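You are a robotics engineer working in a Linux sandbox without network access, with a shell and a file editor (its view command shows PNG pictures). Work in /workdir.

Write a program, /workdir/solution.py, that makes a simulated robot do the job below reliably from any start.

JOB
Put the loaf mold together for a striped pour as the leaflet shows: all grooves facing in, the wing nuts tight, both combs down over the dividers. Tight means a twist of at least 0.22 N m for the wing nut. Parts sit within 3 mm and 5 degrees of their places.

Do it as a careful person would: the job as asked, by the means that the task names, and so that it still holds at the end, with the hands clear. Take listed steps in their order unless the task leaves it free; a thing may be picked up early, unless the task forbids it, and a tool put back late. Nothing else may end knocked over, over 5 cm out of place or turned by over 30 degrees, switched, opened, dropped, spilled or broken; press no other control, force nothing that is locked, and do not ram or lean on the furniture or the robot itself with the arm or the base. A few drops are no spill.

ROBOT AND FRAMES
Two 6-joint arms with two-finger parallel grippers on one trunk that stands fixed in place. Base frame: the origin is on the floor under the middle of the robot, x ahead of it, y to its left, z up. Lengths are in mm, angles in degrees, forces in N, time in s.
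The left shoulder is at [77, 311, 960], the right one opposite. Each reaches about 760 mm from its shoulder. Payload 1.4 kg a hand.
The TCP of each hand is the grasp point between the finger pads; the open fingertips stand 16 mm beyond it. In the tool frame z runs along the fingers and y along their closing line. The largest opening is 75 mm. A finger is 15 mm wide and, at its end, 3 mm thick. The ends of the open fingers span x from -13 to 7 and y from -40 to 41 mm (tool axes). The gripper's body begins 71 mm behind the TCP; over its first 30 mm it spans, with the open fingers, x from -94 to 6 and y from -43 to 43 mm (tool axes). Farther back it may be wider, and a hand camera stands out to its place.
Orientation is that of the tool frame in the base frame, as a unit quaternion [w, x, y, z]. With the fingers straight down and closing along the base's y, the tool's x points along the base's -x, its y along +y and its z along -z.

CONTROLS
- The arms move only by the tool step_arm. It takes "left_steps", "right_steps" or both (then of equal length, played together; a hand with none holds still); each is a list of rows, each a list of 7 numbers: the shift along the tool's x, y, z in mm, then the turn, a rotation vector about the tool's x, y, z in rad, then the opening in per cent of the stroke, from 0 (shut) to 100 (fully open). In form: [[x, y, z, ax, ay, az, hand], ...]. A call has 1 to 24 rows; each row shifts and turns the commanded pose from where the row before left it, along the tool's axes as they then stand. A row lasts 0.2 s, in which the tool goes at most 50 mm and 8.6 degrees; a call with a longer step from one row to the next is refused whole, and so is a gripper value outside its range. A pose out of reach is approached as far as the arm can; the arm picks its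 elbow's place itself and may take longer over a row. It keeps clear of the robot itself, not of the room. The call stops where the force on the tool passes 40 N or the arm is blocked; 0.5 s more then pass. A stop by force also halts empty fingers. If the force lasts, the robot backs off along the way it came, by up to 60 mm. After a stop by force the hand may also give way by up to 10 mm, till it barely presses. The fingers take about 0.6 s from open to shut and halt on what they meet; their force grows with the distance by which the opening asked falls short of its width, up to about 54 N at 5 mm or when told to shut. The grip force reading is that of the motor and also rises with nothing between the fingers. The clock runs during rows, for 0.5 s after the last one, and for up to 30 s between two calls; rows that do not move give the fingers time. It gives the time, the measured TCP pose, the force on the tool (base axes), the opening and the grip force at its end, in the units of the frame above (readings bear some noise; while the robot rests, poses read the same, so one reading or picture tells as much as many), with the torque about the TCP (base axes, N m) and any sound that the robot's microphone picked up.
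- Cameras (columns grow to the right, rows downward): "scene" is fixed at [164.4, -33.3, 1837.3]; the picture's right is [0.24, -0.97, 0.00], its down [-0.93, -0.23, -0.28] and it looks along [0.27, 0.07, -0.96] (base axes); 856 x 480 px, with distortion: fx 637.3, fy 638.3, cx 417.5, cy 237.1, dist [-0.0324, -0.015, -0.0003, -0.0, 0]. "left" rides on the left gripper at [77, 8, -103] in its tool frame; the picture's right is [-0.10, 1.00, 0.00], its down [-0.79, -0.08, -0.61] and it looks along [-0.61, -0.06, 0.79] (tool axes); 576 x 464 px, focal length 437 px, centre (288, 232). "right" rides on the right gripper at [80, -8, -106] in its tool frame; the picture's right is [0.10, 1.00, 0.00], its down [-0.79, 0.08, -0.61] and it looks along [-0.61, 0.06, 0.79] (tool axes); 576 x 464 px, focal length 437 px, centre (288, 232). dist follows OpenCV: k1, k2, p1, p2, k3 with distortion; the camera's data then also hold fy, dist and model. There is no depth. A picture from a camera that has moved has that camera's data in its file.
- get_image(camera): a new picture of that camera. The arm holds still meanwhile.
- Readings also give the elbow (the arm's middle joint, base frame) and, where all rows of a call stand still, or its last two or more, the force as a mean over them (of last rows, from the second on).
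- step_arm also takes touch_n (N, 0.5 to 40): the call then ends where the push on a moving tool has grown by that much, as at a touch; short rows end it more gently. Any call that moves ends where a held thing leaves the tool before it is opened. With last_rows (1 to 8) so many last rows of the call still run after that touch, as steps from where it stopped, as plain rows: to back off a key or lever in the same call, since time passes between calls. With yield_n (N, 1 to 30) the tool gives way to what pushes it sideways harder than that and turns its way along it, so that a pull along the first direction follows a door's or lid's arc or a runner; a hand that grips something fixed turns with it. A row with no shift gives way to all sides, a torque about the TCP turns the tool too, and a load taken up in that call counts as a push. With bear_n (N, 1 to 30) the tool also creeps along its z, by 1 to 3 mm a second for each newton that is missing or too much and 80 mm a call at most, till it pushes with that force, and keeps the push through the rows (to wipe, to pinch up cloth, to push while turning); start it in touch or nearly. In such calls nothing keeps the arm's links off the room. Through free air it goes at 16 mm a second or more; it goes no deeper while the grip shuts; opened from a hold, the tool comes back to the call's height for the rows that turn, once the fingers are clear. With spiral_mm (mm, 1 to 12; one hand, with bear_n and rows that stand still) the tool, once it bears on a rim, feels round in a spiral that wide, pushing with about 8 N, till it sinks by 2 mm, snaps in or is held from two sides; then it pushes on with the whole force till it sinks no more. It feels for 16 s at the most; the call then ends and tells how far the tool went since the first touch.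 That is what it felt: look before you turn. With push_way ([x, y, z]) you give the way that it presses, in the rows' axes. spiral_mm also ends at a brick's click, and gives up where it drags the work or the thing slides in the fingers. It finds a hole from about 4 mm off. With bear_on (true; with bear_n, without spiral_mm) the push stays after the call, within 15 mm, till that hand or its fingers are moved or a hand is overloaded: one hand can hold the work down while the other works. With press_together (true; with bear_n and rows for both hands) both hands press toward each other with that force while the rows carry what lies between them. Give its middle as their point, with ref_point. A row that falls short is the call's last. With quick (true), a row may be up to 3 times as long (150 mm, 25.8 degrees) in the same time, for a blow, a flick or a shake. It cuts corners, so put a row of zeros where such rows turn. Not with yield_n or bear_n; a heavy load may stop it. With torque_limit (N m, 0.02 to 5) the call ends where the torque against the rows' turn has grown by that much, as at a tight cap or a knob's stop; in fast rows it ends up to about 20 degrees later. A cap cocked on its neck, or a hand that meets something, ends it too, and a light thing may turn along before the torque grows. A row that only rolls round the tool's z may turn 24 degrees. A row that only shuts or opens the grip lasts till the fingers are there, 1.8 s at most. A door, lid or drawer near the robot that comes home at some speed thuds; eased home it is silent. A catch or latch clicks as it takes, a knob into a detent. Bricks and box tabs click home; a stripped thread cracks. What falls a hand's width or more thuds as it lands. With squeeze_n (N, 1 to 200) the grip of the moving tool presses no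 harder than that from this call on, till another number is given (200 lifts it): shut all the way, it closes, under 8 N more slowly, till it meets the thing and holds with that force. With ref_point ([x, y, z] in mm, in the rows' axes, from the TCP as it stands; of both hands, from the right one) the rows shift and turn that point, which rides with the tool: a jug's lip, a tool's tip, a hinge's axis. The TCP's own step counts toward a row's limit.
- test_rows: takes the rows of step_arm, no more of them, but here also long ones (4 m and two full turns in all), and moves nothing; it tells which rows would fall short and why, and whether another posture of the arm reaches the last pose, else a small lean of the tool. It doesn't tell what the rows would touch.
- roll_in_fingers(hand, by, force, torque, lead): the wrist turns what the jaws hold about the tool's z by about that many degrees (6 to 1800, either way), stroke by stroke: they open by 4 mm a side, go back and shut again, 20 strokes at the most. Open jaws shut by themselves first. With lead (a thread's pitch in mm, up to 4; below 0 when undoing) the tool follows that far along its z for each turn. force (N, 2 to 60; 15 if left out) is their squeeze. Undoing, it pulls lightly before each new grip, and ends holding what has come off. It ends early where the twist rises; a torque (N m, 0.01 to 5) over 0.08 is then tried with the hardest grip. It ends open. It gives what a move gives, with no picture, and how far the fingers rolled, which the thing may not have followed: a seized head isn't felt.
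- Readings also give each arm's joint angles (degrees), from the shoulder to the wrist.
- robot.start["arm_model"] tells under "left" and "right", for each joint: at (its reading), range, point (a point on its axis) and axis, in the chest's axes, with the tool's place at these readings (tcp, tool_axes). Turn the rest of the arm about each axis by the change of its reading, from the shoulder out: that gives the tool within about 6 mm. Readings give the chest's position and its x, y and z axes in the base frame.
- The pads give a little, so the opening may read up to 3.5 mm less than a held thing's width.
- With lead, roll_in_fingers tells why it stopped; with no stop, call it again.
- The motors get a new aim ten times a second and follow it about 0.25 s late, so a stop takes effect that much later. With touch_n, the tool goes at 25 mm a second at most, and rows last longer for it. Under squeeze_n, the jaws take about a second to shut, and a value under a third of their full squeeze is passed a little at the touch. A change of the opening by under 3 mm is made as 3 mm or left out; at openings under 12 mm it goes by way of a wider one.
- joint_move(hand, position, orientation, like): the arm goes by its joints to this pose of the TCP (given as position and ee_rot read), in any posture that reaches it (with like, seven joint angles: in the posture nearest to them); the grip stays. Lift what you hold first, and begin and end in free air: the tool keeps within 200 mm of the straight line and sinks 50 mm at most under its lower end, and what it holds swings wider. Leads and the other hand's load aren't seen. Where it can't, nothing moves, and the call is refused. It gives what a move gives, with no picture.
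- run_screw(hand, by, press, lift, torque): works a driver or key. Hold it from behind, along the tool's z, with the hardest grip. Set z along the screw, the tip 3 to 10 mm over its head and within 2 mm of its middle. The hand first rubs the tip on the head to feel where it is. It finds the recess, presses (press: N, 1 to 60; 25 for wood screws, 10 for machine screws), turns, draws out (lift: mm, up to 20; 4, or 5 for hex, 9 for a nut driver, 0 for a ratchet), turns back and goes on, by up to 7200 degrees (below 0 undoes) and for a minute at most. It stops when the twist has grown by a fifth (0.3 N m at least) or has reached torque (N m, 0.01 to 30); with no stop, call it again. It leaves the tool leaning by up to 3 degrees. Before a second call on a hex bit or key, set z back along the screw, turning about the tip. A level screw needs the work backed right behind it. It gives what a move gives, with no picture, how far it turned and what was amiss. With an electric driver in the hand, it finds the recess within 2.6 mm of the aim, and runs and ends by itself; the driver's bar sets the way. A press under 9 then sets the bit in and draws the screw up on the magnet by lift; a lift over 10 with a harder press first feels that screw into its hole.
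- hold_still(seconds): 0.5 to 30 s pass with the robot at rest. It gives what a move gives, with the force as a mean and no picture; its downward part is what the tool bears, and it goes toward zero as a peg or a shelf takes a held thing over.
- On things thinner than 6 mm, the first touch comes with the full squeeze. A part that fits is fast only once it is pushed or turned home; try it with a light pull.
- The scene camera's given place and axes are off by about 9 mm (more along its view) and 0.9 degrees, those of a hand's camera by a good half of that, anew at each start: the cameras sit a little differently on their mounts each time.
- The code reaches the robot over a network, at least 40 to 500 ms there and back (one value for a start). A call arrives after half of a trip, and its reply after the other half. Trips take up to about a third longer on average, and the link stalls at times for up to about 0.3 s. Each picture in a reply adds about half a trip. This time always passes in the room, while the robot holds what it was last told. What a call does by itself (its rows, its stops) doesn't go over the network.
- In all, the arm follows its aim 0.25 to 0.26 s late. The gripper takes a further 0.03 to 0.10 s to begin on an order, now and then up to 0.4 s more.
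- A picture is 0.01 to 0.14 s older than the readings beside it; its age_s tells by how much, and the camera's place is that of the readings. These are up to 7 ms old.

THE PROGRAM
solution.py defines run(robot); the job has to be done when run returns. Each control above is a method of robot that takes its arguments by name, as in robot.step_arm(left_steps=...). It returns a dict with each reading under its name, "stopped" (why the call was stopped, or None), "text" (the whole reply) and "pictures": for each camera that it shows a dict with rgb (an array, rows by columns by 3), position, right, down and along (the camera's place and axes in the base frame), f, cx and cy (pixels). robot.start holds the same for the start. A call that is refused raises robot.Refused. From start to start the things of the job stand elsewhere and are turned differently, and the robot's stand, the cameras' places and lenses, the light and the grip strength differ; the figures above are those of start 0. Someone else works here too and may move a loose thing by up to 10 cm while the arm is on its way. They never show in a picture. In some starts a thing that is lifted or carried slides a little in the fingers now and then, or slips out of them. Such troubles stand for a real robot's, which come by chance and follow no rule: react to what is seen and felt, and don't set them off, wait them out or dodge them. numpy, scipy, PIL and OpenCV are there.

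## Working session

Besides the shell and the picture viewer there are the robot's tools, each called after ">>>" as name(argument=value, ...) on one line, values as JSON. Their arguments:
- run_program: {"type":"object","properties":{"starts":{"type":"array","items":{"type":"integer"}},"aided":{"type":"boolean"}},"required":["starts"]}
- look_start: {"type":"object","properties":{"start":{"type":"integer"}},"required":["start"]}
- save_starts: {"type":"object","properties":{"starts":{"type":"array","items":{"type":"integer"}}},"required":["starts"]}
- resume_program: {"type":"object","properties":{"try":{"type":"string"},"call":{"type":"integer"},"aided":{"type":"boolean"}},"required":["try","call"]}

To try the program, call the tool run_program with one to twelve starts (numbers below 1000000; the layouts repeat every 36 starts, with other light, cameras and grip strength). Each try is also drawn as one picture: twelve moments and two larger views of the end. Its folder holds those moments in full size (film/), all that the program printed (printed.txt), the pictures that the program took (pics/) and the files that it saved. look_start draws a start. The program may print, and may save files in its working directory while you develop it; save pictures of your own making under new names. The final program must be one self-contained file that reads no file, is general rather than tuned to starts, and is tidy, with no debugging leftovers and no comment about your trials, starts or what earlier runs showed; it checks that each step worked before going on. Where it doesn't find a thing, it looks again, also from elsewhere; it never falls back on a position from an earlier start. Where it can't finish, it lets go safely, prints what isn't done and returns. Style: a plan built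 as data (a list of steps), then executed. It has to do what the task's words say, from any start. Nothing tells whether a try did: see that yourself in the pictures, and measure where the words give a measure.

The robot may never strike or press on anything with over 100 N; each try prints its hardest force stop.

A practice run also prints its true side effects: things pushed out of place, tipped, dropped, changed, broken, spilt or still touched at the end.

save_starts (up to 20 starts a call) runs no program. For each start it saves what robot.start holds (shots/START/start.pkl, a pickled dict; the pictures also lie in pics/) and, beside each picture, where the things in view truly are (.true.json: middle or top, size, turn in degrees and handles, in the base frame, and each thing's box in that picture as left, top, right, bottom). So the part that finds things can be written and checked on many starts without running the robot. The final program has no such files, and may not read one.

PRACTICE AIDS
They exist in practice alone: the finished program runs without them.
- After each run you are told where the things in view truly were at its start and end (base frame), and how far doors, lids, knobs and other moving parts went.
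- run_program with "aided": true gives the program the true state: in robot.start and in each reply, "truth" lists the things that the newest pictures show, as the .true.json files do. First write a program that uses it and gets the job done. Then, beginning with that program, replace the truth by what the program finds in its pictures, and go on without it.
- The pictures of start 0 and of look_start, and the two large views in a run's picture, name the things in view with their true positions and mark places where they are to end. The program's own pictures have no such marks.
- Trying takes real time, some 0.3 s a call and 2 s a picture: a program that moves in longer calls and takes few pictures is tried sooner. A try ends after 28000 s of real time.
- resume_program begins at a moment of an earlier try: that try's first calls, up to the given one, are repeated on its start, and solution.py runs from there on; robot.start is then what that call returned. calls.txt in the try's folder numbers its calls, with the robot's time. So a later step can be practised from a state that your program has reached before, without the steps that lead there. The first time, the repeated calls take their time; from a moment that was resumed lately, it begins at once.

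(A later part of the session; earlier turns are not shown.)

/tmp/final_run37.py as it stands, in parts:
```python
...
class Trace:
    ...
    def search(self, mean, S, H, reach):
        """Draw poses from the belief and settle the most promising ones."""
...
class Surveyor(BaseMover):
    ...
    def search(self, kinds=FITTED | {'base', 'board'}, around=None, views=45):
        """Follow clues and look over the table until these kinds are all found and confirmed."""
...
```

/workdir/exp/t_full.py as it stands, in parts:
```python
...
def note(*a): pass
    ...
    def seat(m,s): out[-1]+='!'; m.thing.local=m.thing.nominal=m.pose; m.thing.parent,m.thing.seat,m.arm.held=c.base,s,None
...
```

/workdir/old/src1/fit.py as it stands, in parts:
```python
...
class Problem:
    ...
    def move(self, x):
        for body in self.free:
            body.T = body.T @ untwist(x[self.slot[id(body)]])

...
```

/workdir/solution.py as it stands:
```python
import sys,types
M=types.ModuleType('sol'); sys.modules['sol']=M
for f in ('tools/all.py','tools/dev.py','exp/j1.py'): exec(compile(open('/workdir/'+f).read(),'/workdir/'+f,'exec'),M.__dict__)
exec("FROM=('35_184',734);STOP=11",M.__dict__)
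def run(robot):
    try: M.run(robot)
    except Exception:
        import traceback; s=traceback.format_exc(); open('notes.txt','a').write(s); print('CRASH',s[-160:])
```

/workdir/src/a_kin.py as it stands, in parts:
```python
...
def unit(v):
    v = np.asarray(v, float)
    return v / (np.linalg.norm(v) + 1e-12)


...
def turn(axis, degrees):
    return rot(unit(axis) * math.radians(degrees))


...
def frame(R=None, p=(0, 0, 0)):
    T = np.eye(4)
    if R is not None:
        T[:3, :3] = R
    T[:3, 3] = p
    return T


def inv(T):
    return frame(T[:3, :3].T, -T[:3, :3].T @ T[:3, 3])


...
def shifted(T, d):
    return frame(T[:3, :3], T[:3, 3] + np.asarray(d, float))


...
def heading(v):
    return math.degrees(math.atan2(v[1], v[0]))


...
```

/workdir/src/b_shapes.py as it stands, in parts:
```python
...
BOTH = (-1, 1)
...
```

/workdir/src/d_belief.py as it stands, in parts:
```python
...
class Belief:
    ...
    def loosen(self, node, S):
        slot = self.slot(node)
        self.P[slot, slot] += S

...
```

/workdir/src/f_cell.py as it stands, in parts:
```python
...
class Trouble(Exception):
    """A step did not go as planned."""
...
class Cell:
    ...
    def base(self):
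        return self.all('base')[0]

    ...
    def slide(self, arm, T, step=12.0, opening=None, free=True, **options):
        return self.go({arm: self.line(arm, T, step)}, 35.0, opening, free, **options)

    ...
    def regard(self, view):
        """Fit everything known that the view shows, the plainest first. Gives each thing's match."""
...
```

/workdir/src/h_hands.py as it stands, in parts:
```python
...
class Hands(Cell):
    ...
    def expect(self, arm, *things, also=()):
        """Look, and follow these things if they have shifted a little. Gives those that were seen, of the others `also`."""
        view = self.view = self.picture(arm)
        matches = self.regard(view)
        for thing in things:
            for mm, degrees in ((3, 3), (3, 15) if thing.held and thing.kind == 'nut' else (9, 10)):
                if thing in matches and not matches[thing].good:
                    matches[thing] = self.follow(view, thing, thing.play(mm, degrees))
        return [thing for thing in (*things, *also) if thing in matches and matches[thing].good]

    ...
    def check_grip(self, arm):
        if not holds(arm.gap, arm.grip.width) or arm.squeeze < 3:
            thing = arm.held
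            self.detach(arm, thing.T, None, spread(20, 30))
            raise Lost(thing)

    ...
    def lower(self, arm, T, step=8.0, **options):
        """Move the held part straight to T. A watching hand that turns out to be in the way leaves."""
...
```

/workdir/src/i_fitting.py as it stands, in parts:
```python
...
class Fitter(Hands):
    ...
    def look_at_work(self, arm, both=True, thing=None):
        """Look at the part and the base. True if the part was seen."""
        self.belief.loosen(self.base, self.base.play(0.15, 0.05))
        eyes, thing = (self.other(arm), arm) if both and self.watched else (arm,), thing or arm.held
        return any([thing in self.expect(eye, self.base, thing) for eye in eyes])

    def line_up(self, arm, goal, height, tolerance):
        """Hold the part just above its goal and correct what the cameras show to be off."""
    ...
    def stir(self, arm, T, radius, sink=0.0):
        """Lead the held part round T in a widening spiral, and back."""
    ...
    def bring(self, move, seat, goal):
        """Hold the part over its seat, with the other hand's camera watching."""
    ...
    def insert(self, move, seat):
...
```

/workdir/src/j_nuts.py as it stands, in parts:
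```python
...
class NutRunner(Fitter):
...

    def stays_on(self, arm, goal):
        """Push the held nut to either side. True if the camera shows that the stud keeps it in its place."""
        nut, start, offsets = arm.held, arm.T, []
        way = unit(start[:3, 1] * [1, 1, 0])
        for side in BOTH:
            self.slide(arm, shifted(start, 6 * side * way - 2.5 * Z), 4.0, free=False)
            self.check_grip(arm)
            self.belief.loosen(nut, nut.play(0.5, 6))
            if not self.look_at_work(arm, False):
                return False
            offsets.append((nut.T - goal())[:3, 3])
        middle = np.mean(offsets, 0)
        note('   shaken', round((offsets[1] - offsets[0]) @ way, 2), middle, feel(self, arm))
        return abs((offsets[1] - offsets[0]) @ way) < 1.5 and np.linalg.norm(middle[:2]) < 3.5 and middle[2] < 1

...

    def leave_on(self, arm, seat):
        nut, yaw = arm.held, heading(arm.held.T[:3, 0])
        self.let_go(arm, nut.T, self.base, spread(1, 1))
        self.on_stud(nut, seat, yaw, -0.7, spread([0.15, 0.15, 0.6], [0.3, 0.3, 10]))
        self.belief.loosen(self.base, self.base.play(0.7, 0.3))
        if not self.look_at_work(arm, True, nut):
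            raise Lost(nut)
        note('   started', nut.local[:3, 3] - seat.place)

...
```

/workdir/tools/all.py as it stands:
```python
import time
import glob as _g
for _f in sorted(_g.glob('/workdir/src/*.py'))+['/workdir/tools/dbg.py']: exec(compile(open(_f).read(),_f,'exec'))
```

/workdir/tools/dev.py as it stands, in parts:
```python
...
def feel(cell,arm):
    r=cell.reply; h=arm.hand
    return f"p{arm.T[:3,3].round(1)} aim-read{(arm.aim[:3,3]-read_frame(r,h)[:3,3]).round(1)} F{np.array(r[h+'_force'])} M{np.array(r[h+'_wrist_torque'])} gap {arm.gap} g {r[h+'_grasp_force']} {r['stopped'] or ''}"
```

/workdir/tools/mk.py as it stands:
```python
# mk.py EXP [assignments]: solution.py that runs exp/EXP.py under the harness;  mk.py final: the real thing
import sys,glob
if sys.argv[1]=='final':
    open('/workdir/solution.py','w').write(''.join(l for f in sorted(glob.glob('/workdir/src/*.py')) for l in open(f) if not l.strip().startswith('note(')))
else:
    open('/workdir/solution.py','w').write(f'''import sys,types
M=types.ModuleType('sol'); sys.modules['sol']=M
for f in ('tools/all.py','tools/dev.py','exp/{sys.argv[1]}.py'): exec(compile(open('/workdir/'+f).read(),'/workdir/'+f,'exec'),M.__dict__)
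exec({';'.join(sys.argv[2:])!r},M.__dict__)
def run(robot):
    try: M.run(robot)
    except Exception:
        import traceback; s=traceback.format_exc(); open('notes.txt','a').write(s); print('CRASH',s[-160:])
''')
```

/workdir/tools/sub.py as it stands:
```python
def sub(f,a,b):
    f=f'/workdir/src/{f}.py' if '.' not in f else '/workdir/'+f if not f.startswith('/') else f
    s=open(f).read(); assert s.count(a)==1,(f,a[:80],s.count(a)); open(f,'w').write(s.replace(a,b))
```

```bash
cd /workdir; tools/m 39_184 734 1000 | cut -c1-170 | head -150
```

```text
[734] STEP 8 start wing nut 1 cpu 0
[734] TAKE nut right [ 411.99 -453.81 749.81] lean 4 [ 0. 0. -1.] 35.0
[742] at grip [ 0.19 -0.1 0.03 0.03 0.13 -0.03]
[744] shut p[ 412.2 -454.9 758.2] F[ 1.2 -0.1 0.4] gap 34.4 g 17.9 
[745] lifted p[ 412.3 -454.7 802.2] F[-1.1 0.3 -0.7] gap 34.4 g 17.9 
[746] in hand [ 0.06 -1.66 0.73 0.67 -0.36 0.23]
[746] START wing nut 1
[755] line up [ 0.35 0.17 4.19 -0.17 -0.06 -0. ] 0.39
[760] shaken 0.91 [-0.9 -0.18 -2.09] p[336. 113.8 855.5] F[-2.8 -2.9 -1. ] gap 34.4 g 18.1 
[765] follow base 0.51 False
[765] follow base 0.86 [-0.28 7.35 -0.07 -0.15 0.14 0.22]
[765] started [ 0.16 -0.21 -1.43]
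[765] STEP 9 tighten wing nut 1 cpu 3
[765] TIGHTEN wing nut 1 left 0 -115 70 115
[768] follow nut 0.93 [-4.66 3.87 0.38 0.08 0.02 -0.28]
[771] wings 1.1 skew 0 height -1.02 roll -19 gap 34.0
[772] stroke -110 p[335.3 112.9 856.7] F[ 0.5 -1.3 1.2] gap 34.0 g 27.1 
[782] wings 0.8 skew 0 height -1.81 roll 70 gap 34.0
[783] stroke -110 p[336.8 113.6 857.1] F[ 0.2 -1. 2.7] gap 34.0 g 28.8 
[788] follow base 0.85 [ 0.24 -0.81 0. 0.11 -0.01 -0.05]
[791] wings 1.8 skew 0 height -2.45 roll 70 gap 34.0
[793] stroke -109 p[337.2 113.1 856.1] F[0. 0.5 3.2] gap 34.0 g 27.1 
[799] wings 1.6 skew 0 height -2.96 roll 71 gap 34.0
[801] stroke -109 p[336.7 112.8 855. ] F[-0.2 0.1 1.9] gap 34.0 g 28.8 
[807] wings 1.6 skew 0 height -3.49 roll 71 gap 34.0
[809] stroke -110 p[336.2 112.4 854.4] F[ 0.1 -1.8 -0.5] gap 34.0 g 26.6 
[815] wings 1.6 skew 0 height -3.98 roll 70 gap 34.0
[817] stroke -109 p[335.9 112. 854.6] F[ 0.8 -2.5 0.1] gap 34.0 g 28.8 
[823] wings 1.2 skew -1 height -4.54 roll 71 gap 34.0
[825] stroke -109 p[336.7 112.2 854.9] F[-0.1 -1.5 1.6] gap 34.0 g 28.9 
[831] wings 0.6 skew -1 height -5.08 roll 71 gap 34.0
[833] stroke -109 p[337.2 112.8 854.1] F[ 1.1 -0.7 3. ] gap 34.0 g 28.9 
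[838] wings 1.1 skew -1 height -5.54 roll 71 gap 34.0
[840] stroke -110 p[337.1 112.8 853.8] F[0. 0.1 2.6] gap 34.0 g 28.5 
[845] wings 1.7 skew 0 height -6.03 roll 70 gap 34.0
[847] stroke -110 p[336.5 112.4 851.2] F[ 0.3 -0.7 1.8] gap 34.0 g 28.0 
[853] wings 0.5 skew -1 height -6.48 roll 70 gap 34.0
[855] stroke -109 p[337. 112.1 852. ] F[0.4 1.1 1.6] gap 34.0 g 26.8 
[860] wings 1.1 skew -1 height -6.99 roll 71 gap 34.0
[862] stroke -110 p[336.4 111.9 851.4] F[ 1.7 -1.3 1.7] gap 34.0 g 28.7 
[870] wings 1.3 skew 0 height -7.52 roll 70 gap 34.0
[872] stroke -58 p[333.5 107.6 849.9] F[ 0.7 -0.8 0. ] gap 22.6 g 23.7 stopped in row 9 (left hand): the held thing left
[879] wings 1.2 skew 0 height -7.81 roll 51 gap 13.5
[880] wind 48.0 p[339.5 113.7 852.1] F[-0.5 -0.7 -0.2] gap 13.3 g 51.0 
[881] wind 43.9 p[339.4 113.2 852. ] F[-0.5 -0.1 -0.3] gap 13.1 g 51.1 
[882] wind 41.3 p[338.9 112.7 851.8] F[ 0.2 -0.8 -0.7] gap 12.9 g 51.1 
[883] wind 37.7 p[338.8 112.5 851.9] F[-1.5 0.7 0.6] gap 12.9 g 51.2 
[884] wind 34.1 p[338.7 112.3 851.9] F[-0.2 -0.4 -0.1] gap 13.1 g 51.6 
[885] wind 30.4 p[338.4 112.1 852.1] F[0.6 0.8 1.4] gap 13.1 g 50.7 
[886] wind 26.8 p[338. 111.9 852.1] F[0.4 1.3 0.4] gap 13.1 g 51.0 
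[887] wind 22.9 p[337.8 111.9 852. ] F[0.8 0.5 0. ] gap 13.1 g 51.3 
[888] wind 19.5 p[337.5 111.6 852. ] F[0.1 0.7 0.5] gap 13.1 g 50.6 
[889] wind 15.5 p[337. 111.2 851.9] F[-0.8 1.3 0.3] gap 13.1 g 50.2 
[893] tight -0.86
[893] STEP 10 start wing nut 2 cpu 6
[893] TAKE nut right [ 421.99 -346.85 757.73] lean 0 [-0. 0. -1.] 35.0
[905] at grip [-0.38 -1.92 -1.7 0.39 -0.08 -0.05]
[907] shut p[ 423.2 -346. 768.2] F[-0.5 -0.3 0.3] gap 34.4 g 17.8 
[908] lifted p[ 423.9 -346.4 812.8] F[-0.4 0.4 0.1] gap 34.4 g 17.5 
[909] in hand [-0.29 0.39 -1.76 -0.92 0.9 0.2 ]
[909] START wing nut 2
[918] line up [-1.34 0.41 1.37 0.04 0.3 -0. ] 1.4
[920] line up [ 0.42 0.03 1.17 -0.01 -0.03 -0. ] 0.42
[925] shaken 1.51 [-0.65 0.29 -1. ] p[432.7 -58.1 859.6] F[0.9 1.5 1.5] gap 34.4 g 18.2 
[931] shaken 1.7 [-0.76 0.29 -0.76] p[432.5 -58.4 859.8] F[1.4 1.5 2.3] gap 34.4 g 18.1 
[937] follow base 0.95 [-0.63 1.25 0.21 0.02 0.18 0.06]
[937] shaken 1.81 [-0.85 0.28 -1.51] p[433.2 -58. 857.7] F[1.4 1.8 2. ] gap 34.4 g 18.6 
[940] line up [ 0.03 0.27 -1.31 -0.4 0.73 0. ] 0.27
[942] line up [-0.13 0.45 -1.19 0.04 0.58 -0. ] 0.47
[944] line up [-0.3 0.54 -0.99 0.09 0.7 -0. ] 0.62
[946] line up [ 4.03 -0.04 17.69 -0.15 -2.05 -0. ] 4.04
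[949] follow base 0.87 [-0.4 0.77 -0.02 -0.18 -0.04 0.26]
[951] shaken -0.89 [ 0.45 -0.12 0.83] p[435.3 -57.7 859.9] F[1.9 1.6 0.7] gap 34.0 g 16.8 
[955] follow nut 0.6 False
[955] follow nut 0.63 False
[956] follow nut 0.39 False
[956] follow nut 0.47 False
[956] TROUBLE lost sight of a nut
[956] RECOVER lost sight of a nut ['nut']
[960] cover ['nut']
[963] examine nut [ 435.44 -116.5 761.6 ]
[966] examine nut [322.67 120.85 761.6 ]
[968] cover ['nut']
[971] examine nut [319.22 -81.6 761.6 ]
[973] examine nut [496.78 126.53 761.6 ]
[975] cover ['nut']
[978] examine nut [374. -91.9 761.6]
[981] examine nut [326.72 -28.04 761.6 ]
[983] cover ['nut']
[985] examine nut [483.45 26.96 761.6 ]
[988] examine nut [444.59 -80.8 761.6 ]
[990] cover ['nut']
[992] examine nut [441.43 109.12 761.6 ]
[994] examine nut [435.09 2.44 761.6 ]
[996] cover ['nut']
[999] examine nut [322.72 113.98 761.6 ]
```

```bash
cd /workdir; ls runs | tail -40 | tr '\n' ' '; echo; python - <<'E'
import glob,re,numpy as np
for f in sorted(glob.glob('runs/03[459]_*/notes.txt')):
    step='';out=[];n=0
    for l in open(f):
        if ' STEP ' in l: step=l.split()[2]
        m=re.search(r'^\[(\d+)\]\s+follow base (\S+) \[([^\]]*)\]',l)
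        if m:
            v=np.array(m.group(3).split(),float); n+=1
            if np.hypot(*v[:2])>2.5: out.append(f"{m.group(1)}/s{step}:{m.group(2)}({v[0]:.0f},{v[1]:.0f})")
    print(f.split('/')[1],n,' '.join(out))
E
head -c 1500 runs/039_start184/looks.txt
```

```text
032_start122 032_start123 032_start124 032_start125 032_start126 032_start127 032_start128 032_start129 032_start130 032_start131 033_start17 034_start125 034_start128 034_start132 034_start133 034_start134 034_start135 034_start136 034_start138 034_start140 034_start141 034_start142 034_start144 035_start180 035_start181 035_start182 035_start183 035_start184 035_start185 035_start187 035_start189 035_start190 035_start200 035_start209 035_start215 036_start184 037_start217 037_start220 038_start184 039_start184 
034_start125 1 
034_start128 0 
034_start132 0 
034_start133 1 193/s2:0.89(17,-25)
034_start134 10 
034_start135 7 
034_start136 0 
034_start138 0 
034_start140 2 
034_start141 0 
034_start142 2 
034_start144 1 
035_start180 1 754/s10:0.89(-4,5)
035_start181 0 
035_start182 0 
035_start183 0 
035_start184 4 
035_start185 2 749/s13:0.71(1,3)
035_start187 0 
035_start189 0 
035_start190 1 
035_start200 1 
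035_start209 0 
035_start215 5 
039_start184 4 765/s8:0.86(-0,7)
737 start wing nut 1 nut12:0.93/89/1 nut6:0.86/76/2
739 start wing nut 1 nut12:0.93/93/20 nut6:0.86/80/3
741 start wing nut 1 nut6:0.82/90/0 nut12:0.91/104/1
746 start wing nut 1 nut12:0.91/84/3 nut6:0.80/93/1
749 start wing nut 1 wal14:0.81/221/11 bas0:0.83/167/7 pla8:0.91/149/6 nut6:0.86/92/0 wal9:0.93/86/8
751 start wing nut 1 wal14:0.95/200/21 wal9:0.96/134/2 bas0:0.79/113/5 pla7:0.95/77/0 pla8:0.96/61/1 nut6:0.87/54/3 div1:0.96/43/3 div11:0.96/43/3 div13:1.00/36/1 boa5:0.92/15/1 nut2:0.73/12/0 nut12:0.72/11/1
752 start wing nut 1 wal14:0.87/217/6 bas0:0.77/166/6 pla8:0.91/146/2 nut6:0.83/92/0 wal9:0.89/88/5
754 start wing nut 1 wal14:0.94/187/7 wal9:0.98/123/2 bas0:0.78/113/3 pla7:0.94/77/0 pla8:0.98/61/0 div11:1.00/40/1 nut6:0.87/55/0 div1:1.00/33/1 div13:1.00/30/0 boa5:0.90/15/0 nut2:0.67/12/1 nut12:0.76/11/0
755 start wing nut 1 wal14:0.88/206/9 bas0:0.79/171/6 pla8:0.90/155/2 nut6:0.82/92/0 wal9:0.87/84/6
758 start wing nut 1 bas0:0.72/173/6 wal14:0.86/191/53! pla8:0.83/157/30 nut6:0.87/93/0 wal9:0.81/86/13
760 start wing nut 1 wal14:0.89/199/11 bas0:0.91/174/5 pla8:0.88/160/4 nut6:0.86/93/0 wal9:0.85/86/6
764 start wing nut 1 wal9:0.98/159/1 wal14:0.94/186/6 bas0:0.79/112/4 pla7:0.94/93/0 div1:0.99/64/3 div11:1.00/58/1 div13:1.00/55/1 pla8:0.99/58/1 nut6:0.85/54/6 boa5:0.86/15/0 nut2:0.78/12/0 nut12:0.71/11/1
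765 start wing nut 1 wal14:0.90/224/4 wal9:0.89/161/4 bas0:0.51/143/3! pla8:0.90/131/1 nut6:0.86/68/2
768 tighten wing nut 1 wal14:0.22/163/13! bas0:0.78/162/4
```

```bash
cd /workdir; python - <<'E'
import sys; sys.path.insert(0,'tools')
from sub import sub
sub('h_hands','''        matches = self.regard(view)
        for thing in things:
            for mm, degrees in ((3, 3), (3, 15) if thing.held and thing.kind == 'nut' else (9, 10)):
                if thing in matches and not matches[thing].good:
''','''        matches = self.regard(view)
        borne_out = [part.parent for part, match in matches.items() if part.seat and part.kind != 'nut' and match.good and match.support > 0.75]
        for thing in things:
            for mm, degrees in ((3, 3), (3, 15) if thing.held and thing.kind == 'nut' else (9, 10)):
                if thing in matches and not matches[thing].good and thing not in borne_out:
''')
s=open('src/j_nuts.py').read()
a=s.index('    def stays_on('); b=s.index('    def leave_on(')
s=s[:a]+'''    def shake(self, arm, goal):
        """Push the held nut to either side. Gives how far the camera sees it go, and its mean offset from the stud's top."""
        nut, start, offsets = arm.held, arm.T, []
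        way = unit(start[:3, 1] * [1, 1, 0])
        for side in BOTH:
            self.slide(arm, shifted(start, 6 * side * way - 2.5 * Z), 4.0, free=False)
            self.check_grip(arm)
            self.belief.loosen(nut, nut.play(0.5, 6))
            if not self.look_at_work(arm, side > 0):
                return math.inf, np.zeros(3)
            offsets.append((nut.T - goal())[:3, 3])
        note('   shaken', round((offsets[1] - offsets[0]) @ way, 2), np.mean(offsets, 0), feel(self, arm))
        return abs((offsets[1] - offsets[0]) @ way), np.mean(offsets, 0)

    def start_nut(self, move, seat):
        """Set the nut on the stud and stir it until the thread has taken it: it then sits centred and no longer gives way."""
        arm, nut, firm = move.arm, move.thing, 0
        note('START', seat.name)

        def goal():
            return self.base.T @ move.pose @ frame(turn(Z, heading((inv(self.base.T @ move.pose) @ nut.T)[:3, 0])))

        self.bring(move, seat, self.base.T @ move.pose)
        for attempt in range(9):
            if not firm:
                self.line_up(arm, goal, 3 + attempt % 3, 0.7)
            self.lower(arm, shifted(goal(), -3 * Z), 2.0, free=False)
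            if attempt:
                self.stir(arm, shifted(goal(), -3 * Z), min(2.5 + 0.5 * attempt, 5.5))
            play, off = self.shake(arm, goal)
            firm = firm + 1 if play < 2.5 else 0
            if firm and math.hypot(np.linalg.norm(off[:2]) / 1.3, max(0, off[2] + 0.4) / 0.7) < (1, 1.4, 2.5)[min(firm, 3) - 1]:
                return self.leave_on(arm, seat)
            firm %= 4
        raise Trouble('a nut does not take on its thread')

'''+s[b:]
open('src/j_nuts.py','w').write(s)
E
grep -n "BOTH" src/a_kin.py src/b_shapes.py | head -3; python tools/mk.py j1 "FROM=('35_184',734)" "STOP=15"
```

```text
src/b_shapes.py:11:BOTH = (-1, 1)
src/b_shapes.py:97:    wall = carved('white', 250, 22, WALL_HIGH, 0.0, [cut(s * GROOVE_X, 13, y=(-FAR, -5)) for s in BOTH] +
src/b_shapes.py:98:                  [cut(s * NOTCH_X, 9.5, z=(WALL_HIGH - NOTCH_DEEP, FAR)) for s in BOTH])
```

```bash
cd /workdir; sed -i 's/self.look_at_work(arm, side > 0)/self.look_at_work(arm, side < 0)/' src/j_nuts.py; python tools/mk.py j1 "FROM=('35_184',734)" "STOP=15"
```

```text
(no output)
```

>>> resume_program(try="035_start184", call=734)

```text
start 184: the program ran to its end; ended at 2054 s after 529 calls; force stops 0; side effects: none; picture: runs/040_start184/film.png
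truly, at the start (base frame, mm): mold base middle [502.0, 29.0, 789.0], turned 17.0 degrees; long wall middle [503.0, 548.0, 751.0], turned -168.0 degrees; grooved end plate middle [591.0, 324.0, 783.0], turned -87.0 degrees; long wall middle [523.0, 394.0, 783.0], turned 3.0 degrees; grooved end plate middle [461.0, 318.0, 783.0], turned -87.0 degrees; divider middle [560.0, -164.0, 790.0], turned 0.0 degrees; divider middle [560.0, -204.0, 790.0], turned 0.0 degrees; divider middle [560.0, -244.0, 790.0], turned 0.0 degrees; spacer comb middle [574.0, -300.0, 767.0], turned -90.0 degrees; spacer comb middle [574.0, -345.0, 767.0], turned -90.0 degrees; wing nut middle [621.0, -388.0, 750.0], turned -93.0 degrees; wing nut middle [457.0, -294.0, 755.0], turned 142.0 degrees; wing nut middle [378.0, -184.0, 747.0], turned -155.0 degrees; wing nut middle [471.0, -392.0, 747.0], turned 150.0 degrees; mold wall board middle [524.0, 366.0, 750.0], turned -87.0 degrees; mold divider board middle [535.0, -260.0, 754.0], turned -90.0 degrees
truly, at the end (base frame, mm): mold base middle [398.0, 28.0, 789.0], turned 82.0 degrees; long wall middle [459.0, 19.0, 796.0], turned -98.0 degrees; grooved end plate middle [414.0, 134.0, 796.0], turned 82.0 degrees; long wall middle [339.0, 37.0, 796.0], turned 82.0 degrees; grooved end plate middle [385.0, -78.0, 796.0], turned -98.0 degrees; divider middle [560.0, -164.0, 790.0], turned 0.0 degrees; divider middle [560.0, -204.0, 790.0], turned 0.0 degrees; divider middle [560.0, -244.0, 790.0], turned 0.0 degrees; spacer comb middle [574.0, -300.0, 767.0], turned -90.0 degrees; spacer comb middle [574.0, -345.0, 767.0], turned -90.0 degrees; wing nut middle [327.0, -41.0, 846.0], turned -9.0 degrees; wing nut middle [348.0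, 113.0, 840.0], turned 5.0 degrees; wing nut middle [448.0, -58.0, 840.0], turned -178.0 degrees; wing nut middle [469.0, 97.0, 840.0], turned -56.0 degrees; mold divider board middle [535.0, -260.0, 754.0], turned -90.0 degrees; mold wall board middle [524.0, 366.0, 750.0], turned -87.0 degrees
```

```bash
cd /workdir; grep -E "START|shaken|started|line up|follow|TROUBLE|tight" runs/040_start184/notes.txt | cut -c1-150
```

```text
[746] START wing nut 1
[755]    line up [ 0.68  1.17  3.2   0.22 -0.24  0.  ] 1.35
[757]    line up [ 1.09 -0.74  3.23 -0.23 -0.27 -0.  ] 1.32
[759]    line up [-1.64 -1.01  1.34 -0.02  0.28  0.  ] 1.93
[761]    line up [ 0.74 -0.31  3.89 -0.13 -0.1  -0.  ] 0.8
[767]    shaken 1.69 [-2.37  0.24 -0.94] p[335.3 114.9 857.2] aim-read[ 3.4  2.5 -1.5] F[-2.  -3.3  0.8] M[ 0.08 -0.04 -0.01] gap 34.4 g 18.5 
[774]    shaken 0.53 [-1.34 -0.54 -1.31] p[335.4 115.1 856.9] aim-read[ 3.7  3.5 -2.7] F[-2.3 -3.1 -0.6] M[ 0.1  -0.11  0.  ] gap 34.4 g 18.6 
[779]    started [ 0.37 -0.43 -1.28]
[779] STEP 9 tighten wing nut 1 cpu 4
[900]    tight -1.61
[912] START wing nut 2
[921]    line up [-0.1   1.52  2.62  0.05 -0.03  0.  ] 1.52
[923]    line up [ 0.69  0.95  3.42  0.06 -0.02  0.  ] 1.17
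[925]    line up [ 1.1  -0.71  2.22 -0.06 -0.16 -0.  ] 1.31
[927]    line up [-0.11 -0.6   2.02 -0.05  0.11  0.  ] 0.61
[933]    shaken 1.31 [-1.15  0.06 -0.57] p[433.4 -58.8 857.5] aim-read[-1.6 -1.9 -1.7] F[0.8 2.  1.2] M[-0.07  0.11 -0.03] gap 34.4 g 18.1 
[938]    started [ 0.06 -0.16 -1.11]
[938] STEP 11 tighten wing nut 2 cpu 11
[1069]    tight -0.62
[1081] START wing nut 3
[1090]    line up [-1.19 -2.27 -0.07 -0.64  0.12  0.  ] 2.57
[1092]    line up [-0.48 -0.23  4.39  0.09 -0.03  0.  ] 0.53
[1098]    shaken 0.11 [ 0.   -0.35 -1.53] p[455.1  92.8 856.3] aim-read[-4.1  0.8 -0.9] F[2.3 0.8 1.2] M[0.04 0.11 0.  ] gap 34.4 g 15.1 
[1103]    started [ 0.16  0.04 -1.42]
[1103] STEP 13 tighten wing nut 3 cpu 17
[1231]    tight -0.16
[1243] START wing nut 4
[1252]    line up [-0.25 -0.04  3.67  0.3  -0.05  0.  ] 0.25
[1258]    shaken 0.08 [-0.78  0.26 -2.56] p[313.2 -41.3 854.9] aim-read[-1.9  0.  -0.1] F[1.9 0.  0.6] M[0.07 0.07 0.06] gap 34.4 g 18.3 
[1263]    started [ 0.03 -0.22 -1.82]
```

```bash
cd /workdir; cat tools/mk.py | head -40; python tools/mk.py j1; rm -rf runs/032_*/dbg runs/034_*/dbg; df -h . | tail -1; rm -rf /tmp/src_run41; cp -r src /tmp/src_run41
```

```text
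# mk.py EXP [assignments]: solution.py that runs exp/EXP.py under the harness;  mk.py final: the real thing
import sys,glob
if sys.argv[1]=='final':
    open('/workdir/solution.py','w').write(''.join(l for f in sorted(glob.glob('/workdir/src/*.py')) for l in open(f) if not l.strip().startswith('note(')))
else:
    open('/workdir/solution.py','w').write(f'''import sys,types
M=types.ModuleType('sol'); sys.modules['sol']=M
for f in ('tools/all.py','tools/dev.py','exp/{sys.argv[1]}.py'): exec(compile(open('/workdir/'+f).read(),'/workdir/'+f,'exec'),M.__dict__)
exec({';'.join(sys.argv[2:])!r},M.__dict__)
def run(robot):
    try: M.run(robot)
    except Exception:
        import traceback; s=traceback.format_exc(); open('notes.txt','a').write(s); print('CRASH',s[-160:])
''')
/dev/vda        252G   29G   53G  36% /
```

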